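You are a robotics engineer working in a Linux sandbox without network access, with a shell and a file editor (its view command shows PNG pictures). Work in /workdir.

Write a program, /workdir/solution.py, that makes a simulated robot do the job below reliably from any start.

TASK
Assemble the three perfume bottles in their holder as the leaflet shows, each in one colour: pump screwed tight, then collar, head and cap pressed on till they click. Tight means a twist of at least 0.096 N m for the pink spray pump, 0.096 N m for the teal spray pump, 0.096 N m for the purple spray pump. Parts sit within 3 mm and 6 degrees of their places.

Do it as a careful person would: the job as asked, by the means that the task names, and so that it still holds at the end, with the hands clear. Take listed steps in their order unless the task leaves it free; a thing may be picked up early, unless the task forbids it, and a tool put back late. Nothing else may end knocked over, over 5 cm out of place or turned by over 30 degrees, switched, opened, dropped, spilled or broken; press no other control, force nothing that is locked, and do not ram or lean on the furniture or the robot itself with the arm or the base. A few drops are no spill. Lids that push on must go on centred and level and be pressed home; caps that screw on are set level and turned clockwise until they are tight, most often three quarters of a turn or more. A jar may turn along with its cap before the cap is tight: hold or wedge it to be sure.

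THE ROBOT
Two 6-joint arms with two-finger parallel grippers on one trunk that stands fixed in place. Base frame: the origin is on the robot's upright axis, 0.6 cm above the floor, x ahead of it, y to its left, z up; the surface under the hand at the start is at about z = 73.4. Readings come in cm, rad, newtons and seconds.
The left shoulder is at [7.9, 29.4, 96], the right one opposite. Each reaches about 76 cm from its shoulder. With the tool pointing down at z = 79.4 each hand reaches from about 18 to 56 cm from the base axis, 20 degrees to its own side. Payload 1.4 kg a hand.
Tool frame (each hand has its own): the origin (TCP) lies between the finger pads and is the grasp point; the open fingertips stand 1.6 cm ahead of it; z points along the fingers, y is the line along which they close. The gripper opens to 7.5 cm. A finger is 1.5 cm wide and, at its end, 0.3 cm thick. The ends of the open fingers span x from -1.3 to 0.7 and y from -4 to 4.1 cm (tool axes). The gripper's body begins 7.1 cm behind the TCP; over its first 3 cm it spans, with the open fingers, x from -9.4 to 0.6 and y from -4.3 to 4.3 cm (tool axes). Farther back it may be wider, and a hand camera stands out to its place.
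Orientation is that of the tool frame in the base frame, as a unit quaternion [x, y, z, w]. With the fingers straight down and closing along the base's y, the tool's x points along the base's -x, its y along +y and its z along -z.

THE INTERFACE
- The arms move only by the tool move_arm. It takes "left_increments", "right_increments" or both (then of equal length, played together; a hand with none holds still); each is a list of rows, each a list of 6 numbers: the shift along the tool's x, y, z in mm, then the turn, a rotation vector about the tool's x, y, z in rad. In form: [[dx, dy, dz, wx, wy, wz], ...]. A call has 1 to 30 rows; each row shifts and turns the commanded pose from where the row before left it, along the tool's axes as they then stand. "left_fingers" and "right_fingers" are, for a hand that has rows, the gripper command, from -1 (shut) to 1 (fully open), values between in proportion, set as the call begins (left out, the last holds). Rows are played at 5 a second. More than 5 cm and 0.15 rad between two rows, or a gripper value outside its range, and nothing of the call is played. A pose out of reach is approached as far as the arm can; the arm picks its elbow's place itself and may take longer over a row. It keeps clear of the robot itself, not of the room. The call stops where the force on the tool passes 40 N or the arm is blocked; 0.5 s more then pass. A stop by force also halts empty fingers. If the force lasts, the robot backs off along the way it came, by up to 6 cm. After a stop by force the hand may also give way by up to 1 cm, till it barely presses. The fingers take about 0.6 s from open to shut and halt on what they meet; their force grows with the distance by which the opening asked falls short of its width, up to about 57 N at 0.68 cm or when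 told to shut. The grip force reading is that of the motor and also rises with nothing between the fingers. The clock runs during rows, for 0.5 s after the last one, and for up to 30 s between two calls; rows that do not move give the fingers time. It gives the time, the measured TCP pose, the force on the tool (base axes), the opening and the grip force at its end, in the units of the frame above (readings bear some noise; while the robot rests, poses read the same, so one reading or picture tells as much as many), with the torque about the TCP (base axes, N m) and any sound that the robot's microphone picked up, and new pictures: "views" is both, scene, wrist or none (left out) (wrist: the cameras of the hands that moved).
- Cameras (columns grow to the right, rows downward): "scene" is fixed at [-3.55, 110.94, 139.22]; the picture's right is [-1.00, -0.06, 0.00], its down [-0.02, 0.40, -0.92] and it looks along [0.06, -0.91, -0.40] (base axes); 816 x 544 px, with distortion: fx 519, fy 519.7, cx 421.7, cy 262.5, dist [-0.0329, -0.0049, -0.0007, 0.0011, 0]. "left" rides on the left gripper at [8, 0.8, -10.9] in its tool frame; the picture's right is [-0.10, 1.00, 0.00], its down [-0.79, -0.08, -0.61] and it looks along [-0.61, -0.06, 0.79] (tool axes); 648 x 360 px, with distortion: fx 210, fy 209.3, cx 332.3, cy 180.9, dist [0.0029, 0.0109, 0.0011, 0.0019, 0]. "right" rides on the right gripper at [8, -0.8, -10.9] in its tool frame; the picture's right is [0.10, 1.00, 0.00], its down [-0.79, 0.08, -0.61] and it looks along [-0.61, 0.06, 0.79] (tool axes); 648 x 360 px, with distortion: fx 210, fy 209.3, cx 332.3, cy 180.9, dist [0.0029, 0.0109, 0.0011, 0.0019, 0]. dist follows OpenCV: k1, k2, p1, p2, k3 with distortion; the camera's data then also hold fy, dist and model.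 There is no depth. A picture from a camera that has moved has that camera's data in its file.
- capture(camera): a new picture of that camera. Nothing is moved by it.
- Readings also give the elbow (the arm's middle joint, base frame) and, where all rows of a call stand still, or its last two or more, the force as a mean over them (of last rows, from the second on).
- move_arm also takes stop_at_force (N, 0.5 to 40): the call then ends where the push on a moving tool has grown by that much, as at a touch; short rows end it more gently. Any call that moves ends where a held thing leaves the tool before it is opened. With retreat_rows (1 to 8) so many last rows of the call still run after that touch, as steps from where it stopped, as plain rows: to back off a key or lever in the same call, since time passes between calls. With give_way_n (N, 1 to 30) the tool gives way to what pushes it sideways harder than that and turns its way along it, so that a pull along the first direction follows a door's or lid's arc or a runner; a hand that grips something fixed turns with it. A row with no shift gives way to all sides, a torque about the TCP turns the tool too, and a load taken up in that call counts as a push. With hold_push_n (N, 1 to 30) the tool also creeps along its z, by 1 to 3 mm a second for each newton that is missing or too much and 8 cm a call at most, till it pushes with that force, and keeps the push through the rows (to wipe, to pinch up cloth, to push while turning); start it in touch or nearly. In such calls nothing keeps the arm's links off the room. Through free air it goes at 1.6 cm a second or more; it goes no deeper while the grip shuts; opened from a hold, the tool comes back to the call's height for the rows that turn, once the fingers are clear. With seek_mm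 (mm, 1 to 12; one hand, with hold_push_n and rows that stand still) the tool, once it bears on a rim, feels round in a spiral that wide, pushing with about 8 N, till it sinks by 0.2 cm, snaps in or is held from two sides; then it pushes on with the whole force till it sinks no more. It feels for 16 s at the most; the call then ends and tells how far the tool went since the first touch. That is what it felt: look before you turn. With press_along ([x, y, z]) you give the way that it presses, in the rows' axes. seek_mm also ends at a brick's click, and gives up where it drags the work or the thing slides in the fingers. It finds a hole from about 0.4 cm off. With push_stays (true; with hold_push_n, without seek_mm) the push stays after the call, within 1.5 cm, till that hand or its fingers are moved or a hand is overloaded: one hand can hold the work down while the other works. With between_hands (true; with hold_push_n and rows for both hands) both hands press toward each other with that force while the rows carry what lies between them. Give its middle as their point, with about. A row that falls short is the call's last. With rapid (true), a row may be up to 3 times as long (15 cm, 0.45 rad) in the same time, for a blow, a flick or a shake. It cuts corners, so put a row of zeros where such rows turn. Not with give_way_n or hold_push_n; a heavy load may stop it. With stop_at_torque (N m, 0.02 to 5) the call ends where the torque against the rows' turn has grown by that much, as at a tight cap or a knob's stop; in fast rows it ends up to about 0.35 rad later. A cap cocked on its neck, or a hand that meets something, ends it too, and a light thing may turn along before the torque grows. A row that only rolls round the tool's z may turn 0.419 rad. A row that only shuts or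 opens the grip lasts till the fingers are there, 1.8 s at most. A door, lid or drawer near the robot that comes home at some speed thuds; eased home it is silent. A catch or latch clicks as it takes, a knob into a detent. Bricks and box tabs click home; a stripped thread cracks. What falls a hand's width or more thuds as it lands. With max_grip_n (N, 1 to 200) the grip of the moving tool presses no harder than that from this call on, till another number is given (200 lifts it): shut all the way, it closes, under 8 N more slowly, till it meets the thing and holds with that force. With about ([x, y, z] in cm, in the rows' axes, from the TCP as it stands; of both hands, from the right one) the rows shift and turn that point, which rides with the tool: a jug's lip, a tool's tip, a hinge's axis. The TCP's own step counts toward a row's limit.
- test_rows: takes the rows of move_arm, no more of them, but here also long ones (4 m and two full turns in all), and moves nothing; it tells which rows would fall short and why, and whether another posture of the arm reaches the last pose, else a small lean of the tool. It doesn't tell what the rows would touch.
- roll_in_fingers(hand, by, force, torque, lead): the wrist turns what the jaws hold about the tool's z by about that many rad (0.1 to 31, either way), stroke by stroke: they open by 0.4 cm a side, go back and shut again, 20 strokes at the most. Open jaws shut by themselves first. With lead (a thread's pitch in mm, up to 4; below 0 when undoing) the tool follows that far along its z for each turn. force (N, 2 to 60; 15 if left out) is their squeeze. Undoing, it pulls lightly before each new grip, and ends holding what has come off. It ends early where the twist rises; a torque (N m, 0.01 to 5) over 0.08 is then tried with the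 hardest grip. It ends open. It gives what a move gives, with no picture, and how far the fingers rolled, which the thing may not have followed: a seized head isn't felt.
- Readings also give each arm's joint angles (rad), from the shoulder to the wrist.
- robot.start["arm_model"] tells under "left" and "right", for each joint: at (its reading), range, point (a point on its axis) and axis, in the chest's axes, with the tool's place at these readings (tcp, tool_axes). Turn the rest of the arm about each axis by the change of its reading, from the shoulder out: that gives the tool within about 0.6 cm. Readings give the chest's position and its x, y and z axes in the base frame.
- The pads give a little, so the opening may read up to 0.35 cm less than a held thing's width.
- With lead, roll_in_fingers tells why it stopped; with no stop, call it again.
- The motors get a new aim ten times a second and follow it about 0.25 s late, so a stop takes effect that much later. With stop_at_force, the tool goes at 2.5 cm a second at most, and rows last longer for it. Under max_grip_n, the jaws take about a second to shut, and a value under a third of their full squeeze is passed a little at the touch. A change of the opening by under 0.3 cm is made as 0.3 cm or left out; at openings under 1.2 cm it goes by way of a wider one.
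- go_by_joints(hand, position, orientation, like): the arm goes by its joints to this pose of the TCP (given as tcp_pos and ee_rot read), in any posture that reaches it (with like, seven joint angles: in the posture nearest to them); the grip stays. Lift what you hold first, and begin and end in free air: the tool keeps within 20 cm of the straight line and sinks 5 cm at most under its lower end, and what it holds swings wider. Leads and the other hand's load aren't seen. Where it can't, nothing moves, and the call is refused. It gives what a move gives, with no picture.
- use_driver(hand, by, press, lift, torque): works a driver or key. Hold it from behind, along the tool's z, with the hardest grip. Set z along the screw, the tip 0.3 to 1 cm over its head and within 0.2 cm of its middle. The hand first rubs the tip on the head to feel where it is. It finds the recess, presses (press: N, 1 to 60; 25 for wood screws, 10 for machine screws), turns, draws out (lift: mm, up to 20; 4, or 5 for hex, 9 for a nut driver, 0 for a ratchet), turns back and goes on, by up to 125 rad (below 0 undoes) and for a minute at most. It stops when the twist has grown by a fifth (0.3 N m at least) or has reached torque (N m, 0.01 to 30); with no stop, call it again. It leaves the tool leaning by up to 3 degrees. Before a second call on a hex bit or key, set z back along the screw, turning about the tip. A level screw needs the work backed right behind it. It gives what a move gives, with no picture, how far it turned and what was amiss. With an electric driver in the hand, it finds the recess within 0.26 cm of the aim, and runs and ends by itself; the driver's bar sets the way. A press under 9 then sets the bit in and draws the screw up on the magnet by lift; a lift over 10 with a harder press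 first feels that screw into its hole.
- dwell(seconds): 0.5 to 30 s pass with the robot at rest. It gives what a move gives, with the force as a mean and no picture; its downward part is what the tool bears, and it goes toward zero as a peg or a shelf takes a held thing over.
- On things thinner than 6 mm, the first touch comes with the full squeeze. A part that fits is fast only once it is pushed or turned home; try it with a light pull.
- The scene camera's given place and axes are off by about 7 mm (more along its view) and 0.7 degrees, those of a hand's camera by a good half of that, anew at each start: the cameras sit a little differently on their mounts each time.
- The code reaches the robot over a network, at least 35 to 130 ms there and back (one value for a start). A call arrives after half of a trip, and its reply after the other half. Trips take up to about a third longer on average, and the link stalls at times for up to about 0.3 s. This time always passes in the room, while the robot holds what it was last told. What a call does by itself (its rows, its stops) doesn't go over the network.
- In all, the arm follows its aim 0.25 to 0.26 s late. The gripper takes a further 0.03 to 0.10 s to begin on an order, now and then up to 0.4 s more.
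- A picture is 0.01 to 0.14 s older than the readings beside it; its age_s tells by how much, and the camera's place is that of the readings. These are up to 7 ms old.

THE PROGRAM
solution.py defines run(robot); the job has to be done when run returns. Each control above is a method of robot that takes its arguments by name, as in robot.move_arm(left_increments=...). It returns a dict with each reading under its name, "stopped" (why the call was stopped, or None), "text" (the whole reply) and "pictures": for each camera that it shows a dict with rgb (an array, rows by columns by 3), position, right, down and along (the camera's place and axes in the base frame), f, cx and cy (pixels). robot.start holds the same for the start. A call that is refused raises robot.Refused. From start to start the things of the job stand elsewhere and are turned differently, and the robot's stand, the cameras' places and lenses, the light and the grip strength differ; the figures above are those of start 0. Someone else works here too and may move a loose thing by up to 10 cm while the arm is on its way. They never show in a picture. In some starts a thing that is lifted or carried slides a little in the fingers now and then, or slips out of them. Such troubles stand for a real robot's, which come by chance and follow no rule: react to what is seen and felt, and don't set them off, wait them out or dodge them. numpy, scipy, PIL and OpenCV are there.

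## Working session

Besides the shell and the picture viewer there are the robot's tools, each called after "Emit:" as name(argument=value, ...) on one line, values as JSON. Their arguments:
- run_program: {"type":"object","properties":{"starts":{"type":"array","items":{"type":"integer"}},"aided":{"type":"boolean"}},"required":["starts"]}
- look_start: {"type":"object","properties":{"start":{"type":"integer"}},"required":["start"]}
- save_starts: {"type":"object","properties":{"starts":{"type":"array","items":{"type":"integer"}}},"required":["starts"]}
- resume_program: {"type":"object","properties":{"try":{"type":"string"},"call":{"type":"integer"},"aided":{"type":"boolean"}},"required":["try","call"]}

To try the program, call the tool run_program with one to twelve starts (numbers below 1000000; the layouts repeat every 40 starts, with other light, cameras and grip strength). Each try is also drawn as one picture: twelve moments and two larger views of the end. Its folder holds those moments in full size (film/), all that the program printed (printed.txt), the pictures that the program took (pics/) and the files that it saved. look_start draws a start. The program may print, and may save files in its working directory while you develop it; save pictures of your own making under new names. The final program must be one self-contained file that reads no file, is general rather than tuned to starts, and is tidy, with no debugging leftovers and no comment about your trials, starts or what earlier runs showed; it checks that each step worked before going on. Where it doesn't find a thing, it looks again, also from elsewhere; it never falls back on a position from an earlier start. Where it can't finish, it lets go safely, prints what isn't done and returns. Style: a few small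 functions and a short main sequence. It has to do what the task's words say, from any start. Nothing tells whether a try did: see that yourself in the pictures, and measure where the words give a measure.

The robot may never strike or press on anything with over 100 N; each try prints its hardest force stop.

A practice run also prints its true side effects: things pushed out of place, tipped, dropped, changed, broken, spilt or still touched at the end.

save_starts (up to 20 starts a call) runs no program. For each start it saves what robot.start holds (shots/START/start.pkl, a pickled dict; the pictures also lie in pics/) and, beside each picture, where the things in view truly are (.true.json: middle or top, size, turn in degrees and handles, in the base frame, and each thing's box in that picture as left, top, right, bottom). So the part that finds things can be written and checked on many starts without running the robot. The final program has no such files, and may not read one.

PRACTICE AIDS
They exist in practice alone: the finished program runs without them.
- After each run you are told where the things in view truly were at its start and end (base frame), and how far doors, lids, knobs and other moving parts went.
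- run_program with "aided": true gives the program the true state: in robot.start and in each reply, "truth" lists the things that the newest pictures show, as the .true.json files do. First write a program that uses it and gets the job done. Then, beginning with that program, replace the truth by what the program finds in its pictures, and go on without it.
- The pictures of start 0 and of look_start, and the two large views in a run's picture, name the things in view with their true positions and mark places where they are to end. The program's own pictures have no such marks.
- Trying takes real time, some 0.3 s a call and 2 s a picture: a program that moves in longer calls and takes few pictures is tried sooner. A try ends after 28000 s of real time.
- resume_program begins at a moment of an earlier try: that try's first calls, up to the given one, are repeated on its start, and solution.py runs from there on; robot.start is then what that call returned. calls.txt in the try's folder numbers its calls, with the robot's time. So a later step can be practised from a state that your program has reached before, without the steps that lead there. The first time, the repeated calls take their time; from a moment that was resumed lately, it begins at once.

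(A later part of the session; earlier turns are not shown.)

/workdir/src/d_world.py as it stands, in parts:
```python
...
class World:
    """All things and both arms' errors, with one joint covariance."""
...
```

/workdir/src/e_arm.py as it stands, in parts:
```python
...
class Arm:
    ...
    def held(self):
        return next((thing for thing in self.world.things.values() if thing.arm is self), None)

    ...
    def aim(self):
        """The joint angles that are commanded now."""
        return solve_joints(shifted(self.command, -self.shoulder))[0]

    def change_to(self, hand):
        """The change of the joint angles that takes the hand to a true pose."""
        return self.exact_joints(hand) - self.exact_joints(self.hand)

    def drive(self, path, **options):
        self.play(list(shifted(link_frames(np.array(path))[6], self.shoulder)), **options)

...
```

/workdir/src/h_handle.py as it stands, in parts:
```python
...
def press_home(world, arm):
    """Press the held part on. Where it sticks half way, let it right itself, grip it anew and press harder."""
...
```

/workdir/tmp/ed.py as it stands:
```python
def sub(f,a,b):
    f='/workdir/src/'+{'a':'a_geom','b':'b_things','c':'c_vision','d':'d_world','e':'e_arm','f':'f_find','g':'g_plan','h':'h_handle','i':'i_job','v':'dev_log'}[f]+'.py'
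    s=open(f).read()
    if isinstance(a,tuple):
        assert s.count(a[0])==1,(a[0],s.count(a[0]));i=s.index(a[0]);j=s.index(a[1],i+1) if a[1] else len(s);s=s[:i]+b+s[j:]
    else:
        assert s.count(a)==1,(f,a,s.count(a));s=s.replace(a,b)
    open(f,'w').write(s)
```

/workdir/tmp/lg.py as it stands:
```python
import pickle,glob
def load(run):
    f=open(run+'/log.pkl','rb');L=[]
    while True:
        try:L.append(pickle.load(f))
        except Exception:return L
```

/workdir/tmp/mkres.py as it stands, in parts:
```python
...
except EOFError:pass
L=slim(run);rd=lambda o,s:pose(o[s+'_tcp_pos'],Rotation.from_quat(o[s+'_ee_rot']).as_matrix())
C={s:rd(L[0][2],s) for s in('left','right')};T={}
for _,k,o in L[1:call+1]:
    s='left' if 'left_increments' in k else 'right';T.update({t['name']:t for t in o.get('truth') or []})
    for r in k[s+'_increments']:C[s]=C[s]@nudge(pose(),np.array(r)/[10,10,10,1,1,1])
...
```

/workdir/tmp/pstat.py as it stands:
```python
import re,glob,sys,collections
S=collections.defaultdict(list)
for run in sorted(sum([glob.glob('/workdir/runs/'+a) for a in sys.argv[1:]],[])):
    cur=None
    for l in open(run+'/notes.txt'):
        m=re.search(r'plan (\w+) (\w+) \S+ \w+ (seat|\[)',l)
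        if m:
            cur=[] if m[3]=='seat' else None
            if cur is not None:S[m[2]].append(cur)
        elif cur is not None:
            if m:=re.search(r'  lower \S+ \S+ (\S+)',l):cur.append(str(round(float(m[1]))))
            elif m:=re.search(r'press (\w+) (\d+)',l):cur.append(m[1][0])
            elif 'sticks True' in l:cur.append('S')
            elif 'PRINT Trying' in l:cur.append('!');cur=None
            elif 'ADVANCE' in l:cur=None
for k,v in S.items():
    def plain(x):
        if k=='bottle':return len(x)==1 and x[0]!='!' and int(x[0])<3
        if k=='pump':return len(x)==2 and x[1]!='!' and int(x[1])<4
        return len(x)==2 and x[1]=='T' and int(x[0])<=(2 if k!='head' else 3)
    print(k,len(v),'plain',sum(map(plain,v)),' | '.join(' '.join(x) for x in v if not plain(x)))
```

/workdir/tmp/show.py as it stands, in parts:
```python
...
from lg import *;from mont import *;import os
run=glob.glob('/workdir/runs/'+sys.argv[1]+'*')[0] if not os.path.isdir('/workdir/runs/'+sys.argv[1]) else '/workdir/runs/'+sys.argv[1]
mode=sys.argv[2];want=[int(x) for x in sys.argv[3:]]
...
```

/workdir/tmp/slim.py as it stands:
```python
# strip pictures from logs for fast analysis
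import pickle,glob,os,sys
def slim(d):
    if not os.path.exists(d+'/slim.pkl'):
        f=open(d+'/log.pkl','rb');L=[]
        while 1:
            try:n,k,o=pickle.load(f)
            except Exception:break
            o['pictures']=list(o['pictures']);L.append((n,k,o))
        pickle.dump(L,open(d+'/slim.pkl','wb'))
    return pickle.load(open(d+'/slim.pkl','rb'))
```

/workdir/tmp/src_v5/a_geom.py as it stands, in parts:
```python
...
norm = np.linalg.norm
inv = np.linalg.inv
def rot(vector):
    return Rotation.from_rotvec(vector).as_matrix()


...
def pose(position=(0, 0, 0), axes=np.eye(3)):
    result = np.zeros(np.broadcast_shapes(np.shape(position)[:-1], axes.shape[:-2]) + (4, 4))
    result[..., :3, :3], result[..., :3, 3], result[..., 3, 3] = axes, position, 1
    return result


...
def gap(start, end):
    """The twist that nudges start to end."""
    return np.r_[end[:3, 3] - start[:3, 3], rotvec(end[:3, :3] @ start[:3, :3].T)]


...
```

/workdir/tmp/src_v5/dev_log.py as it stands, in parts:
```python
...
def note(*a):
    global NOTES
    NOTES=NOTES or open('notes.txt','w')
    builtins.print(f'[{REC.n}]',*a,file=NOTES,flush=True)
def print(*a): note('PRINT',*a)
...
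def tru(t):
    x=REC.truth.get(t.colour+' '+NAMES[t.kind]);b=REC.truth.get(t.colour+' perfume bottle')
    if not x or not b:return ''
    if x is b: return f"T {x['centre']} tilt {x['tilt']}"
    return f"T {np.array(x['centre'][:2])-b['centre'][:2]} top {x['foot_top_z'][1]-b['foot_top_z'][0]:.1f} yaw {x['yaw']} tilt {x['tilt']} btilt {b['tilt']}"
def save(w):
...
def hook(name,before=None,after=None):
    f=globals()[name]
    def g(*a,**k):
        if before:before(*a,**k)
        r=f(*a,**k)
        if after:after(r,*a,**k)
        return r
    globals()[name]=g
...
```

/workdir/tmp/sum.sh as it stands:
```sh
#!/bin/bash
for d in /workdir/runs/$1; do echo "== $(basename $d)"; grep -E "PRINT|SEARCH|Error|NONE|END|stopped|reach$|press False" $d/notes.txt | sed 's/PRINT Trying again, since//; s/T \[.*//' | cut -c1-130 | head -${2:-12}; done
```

```bash
cd /workdir && cat > tmp/e4.py <<'E'
from ed import sub
sub('h','''def press(arm, force):''','''def wiggle(arm):
    """Twist the held part to and fro, so that it slips off an edge that it rests on."""
    axis, turns = pose(arm.held.middle), pose(axes=rot(np.outer(0.11 * np.sin(np.arange(1, 9) * np.pi / 4), Z)))
    arm.drive([arm.aim() + arm.change_to(hand) for hand in axis @ turns @ inv(axis) @ arm.hand])


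def press(arm, force):''')
sub('h','''            return press_home(world, arm)
''','''            if height > 0.3:
                wiggle(arm)
            return press_home(world, arm)
''')
sub('v',"hook('sticks'","hook('wiggle',None,lambda r,a:note('  wiggle',tru(a.held)))\nhook('sticks'")
sub('v',"def tru(t):",'''_refit=World.refit
def _dev_refit(w,p,shares,things,owner,d):
    h=p.arm.hand;f=things[0].frame if things else 0
    r=_refit(w,p,shares,things,owner,d)
    if r is not shares:note('  REFIT',getattr(owner,'side',owner),np.round([np.mean([x.get(t,0) for t in things]) for x in(shares,r)],2),gap(h,p.arm.hand) if owner is p.arm else gap(f,things[0].frame))
    return r
World.refit=_dev_refit
def tru(t):''')
E
cd tmp && python3 e4.py && cd .. && sed -i 's/press False"/press False|REFIT"/; s/stopped|reach/reach/' tmp/sum.sh && ./build.sh src/dev_log.py
```

```text
(no output)
```

Emit:
run_program(starts=[11,13,15,18,29,31,32,33,34,35], aided=true)

```text
start 11: the program ran to its end; ended at 1789 s after 1485 calls; force stops 0; side effects: none; picture: runs/032_start11/film.png
truly, at the start (base frame, cm): pink perfume bottle middle [28.6, 21.1, 76.2], turned 72.0 degrees; teal perfume bottle middle [30.6, 37.0, 76.2], turned 141.0 degrees; purple perfume bottle middle [47.0, 21.0, 76.2], turned -87.0 degrees; pink spray pump middle [31.7, 4.3, 74.2], turned -164.0 degrees; pink bottle collar middle [29.6, -11.0, 74.0], turned -124.0 degrees; pink bottle cap middle [40.6, 42.7, 74.9], turned -35.0 degrees; teal spray pump middle [25.1, 12.3, 74.2], turned -125.0 degrees; teal bottle collar middle [47.7, 11.2, 74.0], turned -4.0 degrees; teal spray head middle [42.2, 18.6, 73.8], turned -88.0 degrees; teal bottle cap middle [24.8, 32.1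, 74.9], turned 57.0 degrees; purple spray pump middle [17.6, 10.3, 74.2], turned -71.0 degrees; purple bottle collar middle [23.0, -10.3, 74.0], turned -153.0 degrees; purple spray head middle [33.5, 11.2, 73.8], turned 54.0 degrees; purple bottle cap middle [16.6, 46.6, 74.9], turned -28.0 degrees; pink gift box lid flap middle [25.9, 56.8, 73.3], turned to 0.0 degrees (shut 90.0, open 0.0); perfume bottles leaflet middle [60.6, 24.0, 86.4], turned -79.0 degrees
truly, at the end (base frame, cm): pink perfume bottle middle [36.0, 22.2, 76.8], turned 100.0 degrees; teal perfume bottle middle [37.6, 13.8, 76.8], turned 100.0 degrees; purple perfume bottle middle [39.3, 5.4, 76.8], turned -79.0 degrees; pink bottle cap middle [36.0, 22.2, 81.1], turned -60.0 degrees; teal bottle cap middle [37.6, 13.8, 81.1], turned -32.0 degrees; purple bottle cap middle [39.3, 5.4, 81.1], turned -68.0 degrees; pink gift box lid flap middle [25.9, 56.8, 73.3], turned to 0.0 degrees (shut 90.0, open 0.0); pink blusher middle [44.4, -52.1, 73.5], turned -79.0 degrees; pink gift box lid middle [24.2, 65.0, 73.3], turned to -0.0 degrees (shut 90.0, open 0.0); pink gift box right lid wing middle [14.7, 62.8, 73.3], turned to 0.0 degrees (shut 90.0, open 0.0); pink gift box left lid wing middle [33.8, 66.7, 73.3], turned to 0.0 degrees (shut 90.0, open 0.0); brown bronzer middle [52.2, -50.5, 73.5], turned -79.0 degrees; pink gift box back wall middle [22.4, 73.8, 73.3], turned to -0.0 degrees (shut 90.0, open 0.0); pink gift box right back ear middle [11.7, 71.8, 73.3], turned to 0.0 degrees (shut 90.0, open 0.0); perfume bottles leaflet middle [60.6, 24.0, 86.4], turned -79.0 degrees; pink gift box left back ear middle [33.1, 76.1, 73.3], turned to 0.0 degrees (shut 90.0, open 0.0)
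truly, parts that move: pink gift box lid flap turns from 90 (shut) to 0 (open) degrees: 0 at the start, 0 to 0 on the way, 0 at the end; pink gift box lid turns from 90 (shut) to 0 (open) degrees: -0 at the start, -0 to -0 on the way, -0 at the end; pink gift box right lid wing turns from 90 (shut) to 0 (open) degrees: 0 at the start, 0 to 0 on the way, 0 at the end; pink gift box left lid wing turns from 90 (shut) to 0 (open) degrees: 0 at the start, 0 to 0 on the way, 0 at the end; pink gift box back wall turns from 90 (shut) to 0 (open) degrees: -0 at the start, -0 to -0 on the way, -0 at the end; pink gift box right back ear turns from 90 (shut) to 0 (open) degrees: 0 at the start, 0 to 0 on the way, 0 at the end; pink gift box left back ear turns from 90 (shut) to 0 (open) degrees: 0 at the start, 0 to 0 on the way, 0 at the end

start 13: the program ran to its end; ended at 1935 s after 1603 calls; force stops 0; side effects: none; picture: runs/032_start13/film.png
truly, at the start (base frame, cm): pink perfume bottle middle [26.6, -13.4, 78.1], turned 148.0 degrees; teal perfume bottle middle [38.4, 12.7, 78.1], turned -129.0 degrees; purple perfume bottle middle [49.5, 27.6, 78.1], turned -84.0 degrees; pink spray pump middle [53.2, -6.4, 76.0], turned 137.0 degrees; pink bottle collar middle [24.9, -29.9, 75.8], turned 22.0 degrees; pink spray head middle [35.5, -6.2, 75.6], turned 1.0 degrees; pink bottle cap middle [30.0, 24.2, 76.8], turned 151.0 degrees; teal spray pump middle [26.3, -2.1, 76.0], turned -168.0 degrees; teal bottle collar middle [31.2, -33.2, 75.8], turned -5.0 degrees; teal spray head middle [38.7, -18.6, 75.6], turned 31.0 degrees; teal bottle cap middle [48.5, 5.8, 76.8], turned 15.0 degrees; purple spray pump middle [30.1, -24.3,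 76.0], turned 0.0 degrees; purple bottle collar middle [39.5, -38.7, 75.8], turned 174.0 degrees; purple spray head middle [55.6, 13.9, 75.6], turned 155.0 degrees; purple bottle cap middle [25.5, 10.0, 76.8], turned 27.0 degrees; pink gift box right lid wing middle [27.5, 41.7, 75.1], turned to 0.0 degrees (shut 90.0, open 0.0)
truly, at the end (base frame, cm): pink perfume bottle middle [42.9, -1.4, 78.7], turned 92.0 degrees; teal perfume bottle middle [43.5, -9.9, 78.7], turned -87.0 degrees; purple perfume bottle middle [44.0, -18.4, 78.7], turned -88.0 degrees; pink bottle collar middle [42.9, -1.4, 81.6], turned 136.0 degrees; pink bottle cap middle [42.9, -1.4, 82.9], turned 143.0 degrees; teal spray pump middle [43.5, -9.9, 79.9], turned 137.0 degrees; teal bottle collar middle [43.5, -9.9, 81.6], turned -35.0 degrees; teal spray head middle [43.5, -9.9, 83.3], turned 56.0 degrees; teal bottle cap middle [43.5, -9.9, 82.9], turned 17.0 degrees; purple spray pump middle [44.0, -18.4, 79.9], turned 141.0 degrees; purple bottle collar middle [44.0, -18.4, 81.6], turned -155.0 degrees; purple spray head middle [44.0, -18.4, 83.3], turned 117.0 degrees; purple bottle cap middle [44.0, -18.4, 82.9], turned -20.0 degrees; pink gift box right lid wing middle [27.5, 41.7, 75.1], turned to 0.0 degrees (shut 90.0, open 0.0); pink gift box right back ear middle [25.7, 51.0, 75.1], turned to 0.0 degrees (shut 90.0, open 0.0); pink gift box lid middle [37.2, 42.6, 75.1], turned to -0.0 degrees (shut 90.0, open 0.0)
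truly, parts that move: pink gift box right lid wing turns from 90 (shut) to 0 (open) degrees: 0 at the start, 0 to 0 on the way, 0 at the end; pink gift box lid flap turns from 90 (shut) to 0 (open) degrees: 0 at the start, 0 to 0 on the way, 0 at the end; pink gift box right back ear turns from 90 (shut) to 0 (open) degrees: 0 at the start, 0 to 0 on the way, 0 at the end; pink gift box left lid wing turns from 90 (shut) to 0 (open) degrees: 0 at the start, 0 to 0 on the way, 0 at the end; pink gift box lid turns from 90 (shut) to 0 (open) degrees: -0 at the start, -0 to -0 on the way, -0 at the end; pink gift box back wall turns from 90 (shut) to 0 (open) degrees: -0 at the start, -0 to -0 on the way, -0 at the end; pink gift box right side turns from 90 (shut) to 0 (open) degrees: -0 at the start, -0 to -0 on the way, -0 at the end

start 15: the program ran to its end; ended at 2429 s after 1932 calls; force stops 0; side effects: none; picture: runs/032_start15/film.png
truly, at the start (base frame, cm): pink perfume bottle middle [56.7, 7.1, 77.7], turned 87.0 degrees; teal perfume bottle middle [46.0, 17.4, 77.7], turned -11.0 degrees; purple perfume bottle middle [45.3, 10.1, 77.7], turned 23.0 degrees; pink spray pump middle [63.5, 0.3, 75.6], turned 85.0 degrees; pink bottle collar middle [44.9, 2.8, 75.4], turned -139.0 degrees; pink spray head middle [38.0, -34.1, 75.2], turned -171.0 degrees; pink bottle cap middle [38.1, -4.5, 76.4], turned 71.0 degrees; teal spray pump middle [60.0, -7.7, 75.6], turned 123.0 degrees; teal bottle collar middle [48.3, -34.2, 75.4], turned 38.0 degrees; teal spray head middle [42.9, 23.0, 75.2], turned -41.0 degrees; teal bottle cap middle [64.5, 10.7, 76.4], turned -146.0 degrees; purple spray pump middle [60.3, -16.2, 75.6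], turned 42.0 degrees; purple bottle collar middle [55.8, -27.1, 75.4], turned -102.0 degrees; purple spray head middle [59.8, 14.8, 75.2], turned -128.0 degrees; purple bottle cap middle [31.9, -8.0, 76.4], turned -93.0 degrees; pink gift box lid flap middle [55.9, 35.3, 74.7], turned to 0.0 degrees (shut 90.0, open 0.0)
truly, at the end (base frame, cm): pink perfume bottle middle [51.6, -0.4, 78.3], turned 78.0 degrees; teal perfume bottle middle [49.8, -8.8, 78.3], turned 78.0 degrees; purple perfume bottle middle [48.1, -17.1, 78.3], turned 77.0 degrees; pink bottle collar middle [51.6, -0.4, 81.2], turned -146.0 degrees; pink bottle cap middle [51.6, -0.4, 82.5], turned 78.0 degrees; teal bottle collar middle [49.8, -8.8, 81.2], turned 60.0 degrees; teal bottle cap middle [49.8, -8.8, 82.5], turned -165.0 degrees; purple spray pump middle [48.1, -17.1, 79.4], turned 95.0 degrees; purple bottle collar middle [48.1, -17.1, 81.2], turned -89.0 degrees; purple spray head middle [48.1, -17.1, 82.9], turned -160.0 degrees; purple bottle cap middle [48.1, -17.1, 82.5], turned -115.0 degrees; pink gift box right lid wing middle [48.0, 45.3, 74.7], turned to 0.0 degrees (shut 90.0, open 0.0); pink gift box lid flap middle [55.9, 35.3, 74.7], turned to 0.0 degrees (shut 90.0, open 0.0); pink gift box lid middle [57.6, 43.6, 74.7], turned to -0.0 degrees (shut 90.0, open 0.0); pink blusher middle [30.1, -72.1, 75.0], turned -102.0 degrees; brown bronzer middle [37.9, -73.7, 75.0], turned -102.0 degrees
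truly, parts that move: pink gift box lid flap turns from 90 (shut) to 0 (open) degrees: 0 at the start, 0 to 0 on the way, 0 at the end; pink gift box right lid wing turns from 90 (shut) to 0 (open) degrees: 0 at the start, 0 to 0 on the way, 0 at the end; pink gift box right back ear turns from 90 (shut) to 0 (open) degrees: 0 at the start, 0 to 0 on the way, 0 at the end; pink gift box lid turns from 90 (shut) to 0 (open) degrees: -0 at the start, -0 to -0 on the way, -0 at the end; pink gift box left lid wing turns from 90 (shut) to 0 (open) degrees: 0 at the start, 0 to 0 on the way, 0 at the end

start 18: the program ran to its end; ended at 1861 s after 1500 calls; force stops 0; side effects: none; picture: runs/032_start18/film.png
truly, at the start (base frame, cm): pink perfume bottle middle [27.3, 4.8, 77.6], turned 90.0 degrees; teal perfume bottle middle [42.9, 31.2, 77.6], turned -115.0 degrees; purple perfume bottle middle [38.0, 2.2, 77.6], turned 166.0 degrees; pink spray pump middle [30.5, 14.0, 75.6], turned -142.0 degrees; pink spray head middle [28.3, 27.5, 75.2], turned -118.0 degrees; pink bottle cap middle [50.1, 22.7, 76.3], turned -18.0 degrees; teal spray pump middle [56.1, -2.8, 75.6], turned -39.0 degrees; teal bottle collar middle [31.2, -3.6, 75.4], turned 10.0 degrees; teal spray head middle [25.0, -3.8, 75.2], turned 18.0 degrees; teal bottle cap middle [27.6, 33.3, 76.3], turned 109.0 degrees; purple spray pump middle [42.7, -6.8, 75.6], turned -168.0 degrees; purple bottle collar middle [27.4, -12.5, 75.4], turned -34.0 degrees; purple spray head middle [37.0, 13.9, 75.2], turned -40.0 degrees; purple bottle cap middle [54.1, 33.8, 76.3], turned 50.0 degrees; pink gift box lid flap middle [29.5, 50.7, 74.7], turned to 0.0 degrees (shut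 90.0, open 0.0)
truly, at the end (base frame, cm): pink perfume bottle middle [41.0, 16.6, 78.2], turned 104.0 degrees; teal perfume bottle middle [43.0, 8.3, 78.2], turned -78.0 degrees; purple perfume bottle middle [45.0, 0.0, 78.2], turned 103.0 degrees; pink bottle cap middle [41.0, 16.6, 82.4], turned -30.0 degrees; teal bottle cap middle [43.0, 8.3, 82.4], turned 32.0 degrees; purple bottle collar middle [45.0, 0.0, 81.2], turned -9.0 degrees; purple bottle cap middle [45.0, 0.0, 82.4], turned 5.0 degrees; pink gift box lid flap middle [29.5, 50.7, 74.7], turned to 0.0 degrees (shut 90.0, open 0.0); pink gift box lid middle [27.5, 58.9, 74.7], turned to -0.0 degrees (shut 90.0, open 0.0); pink gift box right lid wing middle [18.1, 56.3, 74.7], turned to 0.0 degrees (shut 90.0, open 0.0); pink gift box left lid wing middle [37.0, 60.9, 74.7], turned to 0.0 degrees (shut 90.0, open 0.0); pink gift box back wall middle [25.4, 67.5, 74.7], turned to -0.0 degrees (shut 90.0, open 0.0); pink gift box right back ear middle [14.8, 65.1, 74.7], turned to 0.0 degrees (shut 90.0, open 0.0); pink gift box left back ear middle [35.9, 70.3, 74.7], turned to 0.0 degrees (shut 90.0, open 0.0); pink blusher middle [52.4, -57.4, 74.9], turned -76.0 degrees; pink gift box middle [23.1, 76.7, 74.7], turned -166.0 degrees
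truly, parts that move: pink gift box lid flap turns from 90 (shut) to 0 (open) degrees: 0 at the start, 0 to 0 on the way, 0 at the end; pink gift box right lid wing turns from 90 (shut) to 0 (open) degrees: 0 at the start, 0 to 0 on the way, 0 at the end; pink gift box left lid wing turns from 90 (shut) to 0 (open) degrees: 0 at the start, 0 to 0 on the way, 0 at the end; pink gift box lid turns from 90 (shut) to 0 (open) degrees: -0 at the start, -0 to -0 on the way, -0 at the end; pink gift box back wall turns from 90 (shut) to 0 (open) degrees: -0 at the start, -0 to -0 on the way, -0 at the end; pink gift box right back ear turns from 90 (shut) to 0 (open) degrees: 0 at the start, 0 to 0 on the way, 0 at the end; pink gift box left back ear turns from 90 (shut) to 0 (open) degrees: 0 at the start, 0 to 0 on the way, 0 at the end

start 29: the program ran to its end; ended at 5631 s after 2663 calls; force stops 0; side effects: per pump pink is still touched; picture: runs/032_start29/film.png
truly, at the start (base frame, cm): pink perfume bottle middle [37.2, 23.6, 77.0], turned -147.0 degrees; teal perfume bottle middle [35.6, 10.9, 77.0], turned 154.0 degrees; purple perfume bottle middle [28.0, 1.6, 77.0], turned -26.0 degrees; pink spray pump middle [26.2, 10.0, 74.9], turned -77.0 degrees; pink bottle collar middle [32.0, -5.9, 74.7], turned -90.0 degrees; pink spray head middle [45.2, 16.0, 74.5], turned 44.0 degrees; pink bottle cap middle [30.1, 20.3, 75.7], turned -65.0 degrees; teal spray pump middle [24.1, -14.3, 74.9], turned -180.0 degrees; teal bottle collar middle [52.2, -20.7, 74.7], turned 134.0 degrees; teal spray head middle [51.5, -4.4, 74.5], turned 172.0 degrees; teal bottle cap middle [50.3, 5.9, 75.7], turned -170.0 degrees; purple spray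 pump middle [43.2, -30.8, 74.9], turned -10.0 degrees; purple bottle collar middle [52.6, -13.1, 74.7], turned -166.0 degrees; purple spray head middle [42.7, 19.9, 74.5], turned -71.0 degrees; purple bottle cap middle [34.7, 3.7, 75.7], turned 65.0 degrees; pink gift box lid flap middle [44.2, 41.5, 74.0], turned to 0.0 degrees (shut 90.0, open 0.0)
truly, at the end (base frame, cm): pink perfume bottle middle [42.6, 5.5, 77.6], turned -97.0 degrees; teal perfume bottle middle [41.4, -2.9, 77.6], turned 81.0 degrees; purple perfume bottle middle [40.3, -11.3, 77.6], turned 81.0 degrees; pink spray pump middle [-3.4, 14.1, 15.0], turned 175.0 degrees; pink bottle collar middle [32.0, -5.9, 74.7], turned -90.0 degrees; pink spray head middle [45.2, 16.0, 74.5], turned 44.0 degrees; pink bottle cap middle [30.1, 20.3, 75.7], turned -65.0 degrees; teal bottle collar middle [41.4, -2.9, 80.5], turned 103.0 degrees; teal bottle cap middle [41.4, -2.9, 81.8], turned 176.0 degrees; purple bottle collar middle [40.3, -11.3, 80.5], turned -155.0 degrees; purple bottle cap middle [40.3, -11.3, 81.8], turned 55.0 degrees; pink gift box right lid wing middle [35.6, 50.8, 74.0], turned to 0.0 degrees (shut 90.0, open 0.0); pink gift box lid flap middle [44.2, 41.5, 74.0], turned to 0.0 degrees (shut 90.0, open 0.0); pink gift box right back ear middle [35.7, 60.3, 74.0], turned to 0.0 degrees (shut 90.0, open 0.0); pink gift box lid middle [45.3, 49.8, 74.0], turned to -0.0 degrees (shut 90.0, open 0.0); pink gift box back wall middle [46.5, 58.7, 74.0], turned to -0.0 degrees (shut 90.0, open 0.0)
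truly, parts that move: pink gift box lid flap turns from 90 (shut) to 0 (open) degrees: 0 at the start, 0 to 0 on the way, 0 at the end; pink gift box right lid wing turns from 90 (shut) to 0 (open) degrees: 0 at the start, 0 to 0 on the way, 0 at the end; pink gift box lid turns from 90 (shut) to 0 (open) degrees: -0 at the start, -0 to -0 on the way, -0 at the end; pink gift box left lid wing turns from 90 (shut) to 0 (open) degrees: 0 at the start, 0 to 0 on the way, 0 at the end; pink gift box right back ear turns from 90 (shut) to 0 (open) degrees: 0 at the start, 0 to 0 on the way, 0 at the end; pink gift box back wall turns from 90 (shut) to 0 (open) degrees: -0 at the start, -0 to -0 on the way, -0 at the end

start 31: the program ran to its end; ended at 1803 s after 1472 calls; force stops 0; side effects: none; picture: runs/032_start31/film.png
truly, at the start (base frame, cm): pink perfume bottle middle [40.1, 4.3, 76.2], turned 25.0 degrees; teal perfume bottle middle [33.7, -24.8, 76.2], turned -113.0 degrees; purple perfume bottle middle [52.4, -4.4, 76.2], turned 18.0 degrees; pink spray pump middle [50.6, -18.7, 74.2], turned 71.0 degrees; pink bottle collar middle [28.9, -38.6, 74.0], turned 64.0 degrees; pink spray head middle [39.7, -44.2, 73.8], turned 90.0 degrees; pink bottle cap middle [39.8, -2.6, 74.9], turned -137.0 degrees; teal spray pump middle [29.3, -45.4, 74.2], turned -79.0 degrees; teal bottle collar middle [24.3, -16.8, 74.0], turned 19.0 degrees; teal spray head middle [47.9, 4.9, 73.8], turned 127.0 degrees; teal bottle cap middle [28.2, -10.7, 74.9], turned 16.0 degrees; purple spray pump middle [46.5, -44.5, 74.2], turned -136.0 degrees; purple bottle collar middle [55.3, -26.1, 74.0], turned 114.0 degrees; purple spray head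 middle [27.5, 1.7, 73.8], turned -168.0 degrees; purple bottle cap middle [35.8, -14.5, 74.9], turned 34.0 degrees; pink gift box lid flap middle [47.9, 27.0, 73.3], turned to 0.0 degrees (shut 90.0, open 0.0)
truly, at the end (base frame, cm): pink perfume bottle middle [45.6, -9.0, 76.8], turned 81.0 degrees; teal perfume bottle middle [44.3, -17.4, 76.8], turned -99.0 degrees; purple perfume bottle middle [43.1, -25.8, 76.8], turned 80.0 degrees; pink spray pump middle [45.6, -9.0, 78.0], turned 127.0 degrees; pink bottle collar middle [45.6, -9.0, 79.8], turned -157.0 degrees; pink bottle cap middle [45.6, -9.0, 81.0], turned -120.0 degrees; teal bottle collar middle [44.3, -17.4, 79.8], turned -25.0 degrees; teal bottle cap middle [44.3, -17.4, 81.0], turned -8.0 degrees; purple bottle collar middle [43.1, -25.8, 79.8], turned 117.0 degrees; purple bottle cap middle [43.1, -25.8, 81.0], turned 6.0 degrees; pink gift box right back ear middle [39.7, 45.9, 73.3], turned to 0.0 degrees (shut 90.0, open 0.0); pink gift box right lid wing middle [39.5, 36.5, 73.3], turned to 0.0 degrees (shut 90.0, open 0.0); pink gift box right side middle [41.0, 55.1, 73.3], turned to -0.0 degrees (shut 90.0, open 0.0); pink gift box lid middle [49.1, 35.3, 73.3], turned to -0.0 degrees (shut 90.0, open 0.0); pink gift box back wall middle [50.4, 44.1, 73.3], turned to -0.0 degrees (shut 90.0, open 0.0); pink gift box lid flap middle [47.9, 27.0, 73.3], turned to 0.0 degrees (shut 90.0, open 0.0)
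truly, parts that move: pink gift box lid flap turns from 90 (shut) to 0 (open) degrees: 0 at the start, 0 to 0 on the way, 0 at the end; pink gift box right lid wing turns from 90 (shut) to 0 (open) degrees: 0 at the start, 0 to 0 on the way, 0 at the end; pink gift box right back ear turns from 90 (shut) to 0 (open) degrees: 0 at the start, 0 to 0 on the way, 0 at the end; pink gift box right side turns from 90 (shut) to 0 (open) degrees: -0 at the start, -0 to -0 on the way, -0 at the end; pink gift box lid turns from 90 (shut) to 0 (open) degrees: -0 at the start, -0 to -0 on the way, -0 at the end; pink gift box left lid wing turns from 90 (shut) to 0 (open) degrees: 0 at the start, 0 to 0 on the way, 0 at the end; pink gift box back wall turns from 90 (shut) to 0 (open) degrees: -0 at the start, -0 to -0 on the way, -0 at the end; pink gift box right front ear turns from 90 (shut) to 0 (open) degrees: -0 at the start, -0 to -0 on the way, -0 at the end

start 32: the program ran to its end; ended at 2022 s after 1573 calls; force stops 0; side effects: none; picture: runs/032_start32/film.png
truly, at the start (base frame, cm): pink perfume bottle middle [27.3, 24.8, 76.3], turned -166.0 degrees; teal perfume bottle middle [48.3, 22.1, 76.3], turned 156.0 degrees; purple perfume bottle middle [37.7, 28.3, 76.3], turned -87.0 degrees; pink spray pump middle [35.2, -7.3, 74.3], turned 66.0 degrees; pink bottle collar middle [26.9, -20.7, 74.1], turned 79.0 degrees; pink spray head middle [33.4, 17.6, 73.9], turned 32.0 degrees; pink bottle cap middle [27.1, 35.9, 75.0], turned -86.0 degrees; teal spray pump middle [33.1, 8.4, 74.3], turned -145.0 degrees; teal bottle collar middle [53.2, -6.3, 74.1], turned -114.0 degrees; teal spray head middle [60.4, -12.0, 73.9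], turned -148.0 degrees; teal bottle cap middle [48.2, 36.4, 75.0], turned 2.0 degrees; purple spray pump middle [24.9, 8.8, 74.3], turned 134.0 degrees; purple bottle collar middle [25.3, -1.2, 74.1], turned -143.0 degrees; purple spray head middle [32.2, 2.3, 73.9], turned 145.0 degrees; purple bottle cap middle [23.7, 18.5, 75.0], turned -60.0 degrees; pink gift box lid flap middle [32.3, 47.6, 73.4], turned to 0.0 degrees (shut 90.0, open 0.0)
truly, at the end (base frame, cm): pink perfume bottle middle [40.9, 12.6, 76.9], turned 98.0 degrees; teal perfume bottle middle [42.3, 4.2, 76.9], turned 100.0 degrees; purple perfume bottle middle [43.6, -4.2, 76.9], turned -82.0 degrees; pink bottle collar middle [40.9, 12.6, 79.9], turned 120.0 degrees; pink bottle cap middle [40.9, 12.6, 81.2], turned -152.0 degrees; teal bottle collar middle [42.3, 4.2, 79.9], turned -103.0 degrees; teal bottle cap middle [42.3, 4.2, 81.2], turned -41.0 degrees; purple spray pump middle [43.6, -4.2, 78.1], turned -139.0 degrees; purple bottle collar middle [43.6, -4.2, 79.9], turned 174.0 degrees; purple spray head middle [43.6, -4.2, 81.5], turned 126.0 degrees; purple bottle cap middle [43.6, -4.2, 81.2], turned -110.0 degrees; pink gift box lid flap middle [32.3, 47.6, 73.4], turned to 0.0 degrees (shut 90.0, open 0.0); pink gift box right lid wing middle [21.4, 54.1, 73.4], turned to 0.0 degrees (shut 90.0, open 0.0); pink gift box lid middle [31.0, 55.9, 73.4], turned to -0.0 degrees (shut 90.0, open 0.0); pink gift box left lid wing middle [40.7, 57.1, 73.4], turned to 0.0 degrees (shut 90.0, open 0.0); pink gift box right back ear middle [18.8, 63.2, 73.4], turned to 0.0 degrees (shut 90.0, open 0.0)
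truly, parts that move: pink gift box lid flap turns from 90 (shut) to 0 (open) degrees: 0 at the start, 0 to 0 on the way, 0 at the end; pink gift box right lid wing turns from 90 (shut) to 0 (open) degrees: 0 at the start, 0 to 0 on the way, 0 at the end; pink gift box lid turns from 90 (shut) to 0 (open) degrees: -0 at the start, -0 to -0 on the way, -0 at the end; pink gift box left lid wing turns from 90 (shut) to 0 (open) degrees: 0 at the start, 0 to 0 on the way, 0 at the end; pink gift box right back ear turns from 90 (shut) to 0 (open) degrees: 0 at the start, 0 to 0 on the way, 0 at the end

start 33: the program ran to its end; ended at 2136 s after 1854 calls; force stops 0; side effects: none; picture: runs/032_start33/film.png
truly, at the start (base frame, cm): pink perfume bottle middle [23.1, 27.1, 77.8], turned 47.0 degrees; teal perfume bottle middle [38.2, 43.5, 77.8], turned -62.0 degrees; purple perfume bottle middle [26.9, 41.6, 77.8], turned 51.0 degrees; pink spray pump middle [23.3, 6.6, 75.8], turned -29.0 degrees; pink bottle collar middle [34.7, 5.2, 75.6], turned 57.0 degrees; pink spray head middle [40.7, -7.1, 75.4], turned 101.0 degrees; pink bottle cap middle [24.1, 15.2, 76.5], turned 125.0 degrees; teal spray pump middle [30.2, 15.1, 75.7], turned 171.0 degrees; teal bottle collar middle [29.6, -14.3, 75.6], turned -113.0 degrees; teal spray head middle [40.2, -0.8, 75.4], turned 50.0 degrees; teal bottle cap middle [36.7, 33.4, 76.5], turned -156.0 degrees; purple spray pump middle [30.6, 21.8, 75.8], turned -169.0 degrees; purple bottle collar middle [30.1, -2.9, 75.6], turned -21.0 degrees; purple spray head middle [45.8, 21.5, 75.4], turned -113.0 degrees; purple bottle cap middle [52.1, 32.2, 76.5], turned -42.0 degrees; pink gift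 box lid flap middle [27.9, 52.0, 74.9], turned to 0.0 degrees (shut 90.0, open 0.0)
truly, at the end (base frame, cm): pink perfume bottle middle [39.9, 18.0, 78.4], turned 104.0 degrees; teal perfume bottle middle [42.1, 9.8, 78.4], turned -76.0 degrees; purple perfume bottle middle [44.3, 1.5, 78.4], turned 105.0 degrees; pink bottle cap middle [39.9, 18.0, 82.6], turned 159.0 degrees; teal bottle cap middle [42.1, 9.8, 82.6], turned 166.0 degrees; purple bottle collar middle [44.3, 1.5, 81.4], turned -36.0 degrees; purple bottle cap middle [44.3, 1.5, 82.6], turned -94.0 degrees; pink gift box lid flap middle [27.9, 52.0, 74.9], turned to 0.0 degrees (shut 90.0, open 0.0); pink gift box lid middle [25.8, 60.1, 74.9], turned to -0.0 degrees (shut 90.0, open 0.0); pink gift box right lid wing middle [16.4, 57.4, 74.9], turned to 0.0 degrees (shut 90.0, open 0.0); pink gift box left lid wing middle [35.3, 62.3, 74.9], turned to 0.0 degrees (shut 90.0, open 0.0); pink gift box back wall middle [23.5, 68.7, 74.9], turned to -0.0 degrees (shut 90.0, open 0.0); pink blusher middle [52.5, -55.7, 75.1], turned -75.0 degrees; pink gift box left back ear middle [34.0, 71.6, 74.9], turned to 0.0 degrees (shut 90.0, open 0.0); brown bronzer middle [60.3, -53.7, 75.1], turned -75.0 degrees; pink gift box left side middle [31.7, 80.6, 74.9], turned to -0.0 degrees (shut 90.0, open 0.0)
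truly, parts that move: pink gift box lid flap turns from 90 (shut) to 0 (open) degrees: 0 at the start, 0 to 0 on the way, 0 at the end; pink gift box lid turns from 90 (shut) to 0 (open) degrees: -0 at the start, -0 to -0 on the way, -0 at the end; pink gift box right lid wing turns from 90 (shut) to 0 (open) degrees: 0 at the start, 0 to 0 on the way, 0 at the end; pink gift box left lid wing turns from 90 (shut) to 0 (open) degrees: 0 at the start, 0 to 0 on the way, 0 at the end; pink gift box back wall turns from 90 (shut) to 0 (open) degrees: -0 at the start, -0 to -0 on the way, -0 at the end; pink gift box left back ear turns from 90 (shut) to 0 (open) degrees: 0 at the start, 0 to 0 on the way, 0 at the end; pink gift box left side turns from 90 (shut) to 0 (open) degrees: -0 at the start, -0 to -0 on the way, -0 at the end

start 34: the program ran to its end; ended at 2005 s after 1671 calls; force stops 0; side effects: none; picture: runs/032_start34/film.png
truly, at the start (base frame, cm): pink perfume bottle middle [33.3, 17.3, 77.7], turned -54.0 degrees; teal perfume bottle middle [57.0, 27.8, 77.7], turned -96.0 degrees; purple perfume bottle middle [36.4, 39.9, 77.7], turned 53.0 degrees; pink spray pump middle [46.0, -7.3, 75.7], turned 112.0 degrees; pink spray head middle [49.0, 28.7, 75.3], turned 81.0 degrees; pink bottle cap middle [39.0, 28.2, 76.4], turned 135.0 degrees; teal spray pump middle [44.2, 5.2, 75.7], turned -137.0 degrees; teal bottle collar middle [64.7, 15.5, 75.5], turned 154.0 degrees; teal spray head middle [56.3, 15.9, 75.3], turned 60.0 degrees; teal bottle cap middle [53.4, 35.8, 76.4], turned -73.0 degrees; purple spray pump middle [58.5, 22.0, 75.7], turned 30.0 degrees; purple bottle collar middle [50.4, 5.6, 75.5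], turned 58.0 degrees; purple spray head middle [39.3, 19.2, 75.3], turned 163.0 degrees; purple bottle cap middle [24.3, 23.0, 76.4], turned -144.0 degrees; pink gift box lid flap middle [25.0, 53.4, 74.8], turned to 0.0 degrees (shut 90.0, open 0.0); pink gift box right lid wing middle [12.5, 55.5, 74.8], turned to 0.0 degrees (shut 90.0, open 0.0)
truly, at the end (base frame, cm): pink perfume bottle middle [45.7, 23.9, 78.3], turned -61.0 degrees; teal perfume bottle middle [50.0, 16.6, 78.3], turned -60.0 degrees; purple perfume bottle middle [54.3, 9.2, 78.3], turned -61.0 degrees; pink bottle cap middle [45.7, 23.9, 82.5], turned 151.0 degrees; teal bottle cap middle [50.0, 16.6, 82.5], turned -88.0 degrees; purple bottle collar middle [54.3, 9.2, 81.3], turned 7.0 degrees; purple bottle cap middle [54.3, 9.2, 82.5], turned -71.0 degrees; pink gift box lid flap middle [25.0, 53.4, 74.8], turned to 0.0 degrees (shut 90.0, open 0.0); pink gift box lid middle [20.8, 60.7, 74.8], turned to -0.0 degrees (shut 90.0, open 0.0); pink gift box right lid wing middle [12.5, 55.5, 74.8], turned to 0.0 degrees (shut 90.0, open 0.0); pink gift box left lid wing middle [29.4, 65.3, 74.8], turned to 0.0 degrees (shut 90.0, open 0.0)
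truly, parts that move: pink gift box lid flap turns from 90 (shut) to 0 (open) degrees: 0 at the start, 0 to 0 on the way, 0 at the end; pink gift box right lid wing turns from 90 (shut) to 0 (open) degrees: 0 at the start, 0 to 0 on the way, 0 at the end; pink gift box lid turns from 90 (shut) to 0 (open) degrees: -0 at the start, -0 to -0 on the way, -0 at the end; pink gift box left lid wing turns from 90 (shut) to 0 (open) degrees: 0 at the start, 0 to 0 on the way, 0 at the end

start 35: the program ran to its end; ended at 2094 s after 1610 calls; force stops 0; side effects: none; picture: runs/032_start35/film.png
truly, at the start (base frame, cm): pink perfume bottle middle [59.1, 19.8, 77.2], turned -115.0 degrees; teal perfume bottle middle [40.9, 25.7, 77.2], turned -143.0 degrees; purple perfume bottle middle [30.4, -0.8, 77.2], turned -72.0 degrees; pink spray pump middle [64.0, -12.0, 75.1], turned 100.0 degrees; pink bottle collar middle [29.5, -8.0, 74.9], turned 21.0 degrees; pink spray head middle [38.8, -4.5, 74.7], turned 121.0 degrees; pink bottle cap middle [23.6, 22.0, 75.9], turned -100.0 degrees; teal spray pump middle [34.9, 12.0, 75.1], turned -114.0 degrees; teal bottle collar middle [61.1, 0.0, 74.9], turned -6.0 degrees; teal spray head middle [50.8, -9.0, 74.7], turned 173.0 degrees; teal bottle cap middle [55.1, 42.2, 75.9], turned -148.0 degrees; purple spray pump middle [44.3, -12.0, 75.1], turned -170.0 degrees; purple bottle collar middle [55.1, 0.8, 74.9], turned -11.0 degrees; purple bottle cap middle [37.4, 1.4, 75.9], turned -170.0 degrees; pink blusher middle [52.6, -61.7, 74.5], turned -80.0 degrees; pink gift box lid flap middle [37.1, 47.7, 74.2], turned to 0.0 degrees (shut 90.0, open 0.0)
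truly, at the end (base frame, cm): pink perfume bottle middle [46.2, 12.8, 77.8], turned -81.0 degrees; teal perfume bottle middle [47.7, 4.5, 77.8], turned -80.0 degrees; purple perfume bottle middle [49.2, -3.9, 77.8], turned -80.0 degrees; pink bottle cap middle [46.2, 12.8, 82.0], turned -47.0 degrees; teal bottle collar middle [47.7, 4.5, 80.7], turned 20.0 degrees; teal bottle cap middle [47.7, 4.5, 82.0], turned 166.0 degrees; purple spray pump middle [49.2, -3.9, 79.0], turned 124.0 degrees; purple bottle collar middle [49.2, -3.9, 80.7], turned 13.0 degrees; purple spray head middle [49.2, -3.9, 82.4], turned 156.0 degrees; purple bottle cap middle [49.2, -3.9, 82.0], turned 176.0 degrees; pink gift box lid flap middle [37.1, 47.7, 74.2], turned to 0.0 degrees (shut 90.0, open 0.0); pink gift box right lid wing middle [26.1, 54.0, 74.2], turned to 0.0 degrees (shut 90.0, open 0.0); pink gift box lid middle [35.6, 56.0, 74.2], turned to -0.0 degrees (shut 90.0, open 0.0); pink gift box right back ear middle [23.3, 63.1, 74.2], turned to 0.0 degrees (shut 90.0, open 0.0); pink gift box left lid wing middle [45.3, 57.4, 74.2], turned to 0.0 degrees (shut 90.0, open 0.0); pink gift box back wall middle [34.1, 64.8, 74.2], turned to -0.0 degrees (shut 90.0, open 0.0)
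truly, parts that move: pink gift box lid flap turns from 90 (shut) to 0 (open) degrees: 0 at the start, 0 to 0 on the way, 0 at the end; pink gift box right lid wing turns from 90 (shut) to 0 (open) degrees: 0 at the start, 0 to 0 on the way, 0 at the end; pink gift box lid turns from 90 (shut) to 0 (open) degrees: -0 at the start, -0 to -0 on the way, -0 at the end; pink gift box right back ear turns from 90 (shut) to 0 (open) degrees: 0 at the start, 0 to 0 on the way, 0 at the end; pink gift box left lid wing turns from 90 (shut) to 0 (open) degrees: 0 at the start, 0 to 0 on the way, 0 at the end; pink gift box back wall turns from 90 (shut) to 0 (open) degrees: -0 at the start, -0 to -0 on the way, -0 at the end
```

```bash
cd /workdir; sed -i 's/s\/T \\\[\.\*\/\/'"'"'/s\/T \\[.*\/\/; s\/was stopped.*hand): \/\/; s\/; the commanded.*\/\/'"'"' | grep -v -E "END|All three"/' tmp/sum.sh; cat tmp/sum.sh | tail -1 | cut -c1-20; tmp/sum.sh '032_*' 14; python3 tmp/pstat.py '032_*'; awk -F'[][]' '$2>180 && $2<420' runs/032_start29/notes.txt | cut -c1-150 | head -30
```

```text
for d in /workdir/ru
== 032_start11
[1253]   press False 21 1.3 
== 032_start13
[1182]   REFIT purple collar [0.15 1.  ] [-0.04  0.   -0.35 -0.    0.    0.  ]
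== 032_start15
[147] SEARCH pink bottle
[263]  the teal bottle hangs askew.
[355]  the teal bottle hangs askew.
[1435]   REFIT pink head [0.05 0.71] [ 0.   -0.   -0.13  0.01 -0.02  0.  ]
[1473]   press False 21 1.27 
[1523]   press False 21 1.27 
== 032_start18
== 032_start29
[119]  the right arm the held thing left the tool
[120] SEARCH teal bottle
[175] SEARCH purple cap
[309] SEARCH pink pump
[386]  the pink pump is nowhere to be seen.
[386] SEARCH pink pump
[464]  the pink pump is nowhere to be seen.
[464] SEARCH pink pump
[542]  the pink pump is nowhere to be seen.
[542] SEARCH pink pump
[620]  the pink pump is nowhere to be seen.
[814] SEARCH pink pump
[892]  the pink pump is nowhere to be seen.
[1018] SEARCH pink pump
== 032_start31
[194]  the right arm the held thing left the tool
[196] SEARCH purple bottle
[499] SEARCH pink bottle
[960]   REFIT teal collar [0.17 1.  ] [-0.03 -0.01 -0.31  0.01 -0.02 -0.  ]
[1006]  the purple collar isn't where it was.
[1008] SEARCH purple collar
== 032_start32
[250]  the pink pump has shifted in the jaws.
[597]  the purple pump isn't where it was.
[599] SEARCH purple pump
== 032_start33
[457]   REFIT teal pump [0.28 0.93] [ 0.06 -0.03 -0.05 -0.05 -0.08  0.  ]
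[1253]   ! {} reach
== 032_start34
[239]  the teal bottle hangs askew.
[1286]  the left jaws shut to 0.06 cm on something 1.4 cm wide.
[1290]  the pink head isn't where it was.
[1290] SEARCH pink head
== 032_start35
[1052]   REFIT purple collar [0.28 1.  ] [-0.03 -0.02 -0.25 -0.    0.    0.  ]
[1245]   press False 21 1.28 
[1304]   press False 21 1.28 
bottle 35 plain 28 13 14 13 14 14 13 1 | 4 ! | 3 ! | ! | 0 ! | ! | 4 !
pump 30 plain 27 34 2 ! | ! | 32 16 16 15 16 15 15 15 15 16 16 15 15 16 0
collar 30 plain 19 12 0 T | 6 T | 0 T ! | 0 T ! | 6 T | 6 T | ! | 6 T | 6 T | 12 5 T | 12 0 T
head 31 plain 24 0 F -1 S T | 2 F 2 F 0 S T | 1 T ! | 0 T ! | ! | ! | 1 F 2 F 1 S T
cap 29 plain 27 14 -1 T | -1 T !
[186]   found purple cap 0.59 [30.97 -1.64  1.8 ] 1.0
[186]   found pink pump 0.17 [45.03 15.41  1.8 ] -0.6
[186] ADVANCE purple bottle [28.12  1.5   3.12] up 1.00 cpu 45
[186]   plan purple bottle 6.8 right seat lean 0 rel 0 w 3.36
[202]   picked 3.38 26.0 [-0.04  0.02  0.02  0.   -0.02  0.  ]
[242]   lower 0.1 0.1 0.0 T [40.3, -11.3, 77.6] tilt 2
[249] ADVANCE teal bottle [35.79 14.31  2.1 ] up 0.00 cpu 48
[249]   plan teal bottle 4.8 left seat lean -36 rel 54 w 3.36
[265]   picked 3.38 25.3 [-0.13 -0.01  0.09  0.    0.01 -0.  ]
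[302]   lower 0.7 -0.5 -0.1 T [41.4, -2.9, 77.6] tilt 1
[309] SEARCH pink pump
[314]   found pink pump 0.35 [32.35 -4.73  2.5 ] 0.2
[320]   found pink pump 0.24 [31.34 -5.    3.15] -0.6
[325]   found pink pump 0.2 [44.29 16.09  1.8 ] 0.1
[330]   found pink pump 0.19 [44.21 16.06  1.8 ] -0.7
[335]   found pink pump 0.35 [32.48 -4.87  2.5 ] -0.5
[340]   found pink pump 0.22 [45.1  16.28  1.8 ] -0.7
[344]   found pink pump 0.2 [45.1  16.28  1.8 ] -0.7
[349]   found pink pump 0.19 [32.24 -6.49  2.5 ] -0.7
[354]   found pink pump 0.14 [45.05 14.28  1.8 ] 0.0
[359]   found pink pump 0.08 [33.37 -1.1   2.5 ] 0.1
[363]   found pink pump 0.11 [33.03 -0.99  2.5 ] 0.0
[368]   found pink pump 0.13 [33.68  0.16  3.15] 0.0
[372]   found pink pump 0.17 [30.99 -8.83  3.15] -0.7
[376]   found pink pump 0.35 [31.76 -7.43  2.5 ] -0.6
[381]   found pink pump 0.35 [31.77 -7.4   2.5 ] -0.6
[386]   found pink pump 0.2 [45.33  9.08  3.15] 0.0
[386] PRINT Trying again, since the pink pump is nowhere to be seen.
[386] SEARCH pink pump
[392]   found pink pump 0.37 [32.02 -4.31  3.15] -0.1
```

```bash
cd /workdir/tmp && cat > slips.py <<'E'
from slim import *
import numpy as np
for run in sorted(sum([glob.glob('/workdir/runs/'+a) for a in sys.argv[1:]],[])):
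    if not os.path.exists(run+'/log.pkl'):continue
    L=slim(run);T={};TT=[]
    for _,k,o in L:
        T=T|{t['name']:t for t in o.get('truth') or []};TT.append(T)
    for i,(_,k,o) in enumerate(L):
        if o.get('stopped') and 'left the tool' in o['stopped']:
            s='left' if 'left_increments' in k else 'right';p=np.array(L[i-1][2][s+'_tcp_pos']);A,B=TT[i-1],TT[min(i+25,len(L)-1)]
            n=min(A,key=lambda n:np.linalg.norm(A[n]['centre']-p));tz=min(t['foot_top_z'][0] for t in A.values() if 'bottle' in t['name'])
            q=np.array(o[s+'_tcp_pos']);rows=np.array(k[s+'_increments'])
            print(run[-11:].replace('start',''),i,n,o['stopped'][11:17],'of',len(rows),'step',np.linalg.norm(rows[0,:3]).round(),'from',(p-[0,0,tz]).round(),'at',(q-[0,0,tz]).round(),o.get('heard'),'->',np.round(B[n]['centre'][:2]),B[n]['tilt'],[(m,np.round(np.array(B[m]['centre'])-A[m]['centre']).tolist()) for m in A if m!=n and np.linalg.norm(np.array(TT[i+3][m]['centre'])-A[m]['centre'])>.8])
E
python3 slips.py '02[2-9]*' '03*'; python3 show.py 032_start29 f 116 118 120 123 126 129
```

```text
023_14 633 pink perfume bottle row 5  of 5 step 18.0 from [34.  0.  5.] at [34. -0. 12.] None -> [34. -1.] 1 []
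023_15 59 pink perfume bottle row 5  of 5 step 18.0 from [57.  6.  5.] at [57.  6. 14.] None -> [63.  7.] 92 [('teal bottle cap', [1.0, 1.0, 0.0])]
023_15 586 pink perfume bottle row 5  of 5 step 18.0 from [31.  1.  6.] at [31.  1. 15.] None -> [52. -0.] 1 []
023_19 361 pink spray pump row 1  of 1 step 7.0 from [37. -1. 10.] at [36. -1.  8.] None -> [40.  7.] 89 []
029_24 182 teal perfume bottle row 1  of 1 step 0.0 from [48. 38. 13.] at [48. 38. 13.] None -> [56. 38.] 90 []
/030_0 112 pink perfume bottle row 5  of 5 step 18.0 from [50. 16.  5.] at [50. 17. 13.] None -> [ 24. -15.] 87 []
/030_0 250 purple perfume bottle row 1  of 1 step 0.0 from [38. 22. 13.] at [38. 22. 13.] None -> [42. 20.] 90 []
032_29 119 teal perfume bottle row 6  of 12 step 20.0 from [36. 10. 12.] at [37.  3. 20.] thud, thud -> [26. 14.] 90 [('pink spray pump', [-30.0, 4.0, -60.0]), ('purple bottle cap', [-4.0, -5.0, 0.0])]
032_31 194 purple perfume bottle row 5  of 5 step 18.0 from [52. -4.  5.] at [52. -5. 12.] None -> [ 43. -26.] 2 []
```

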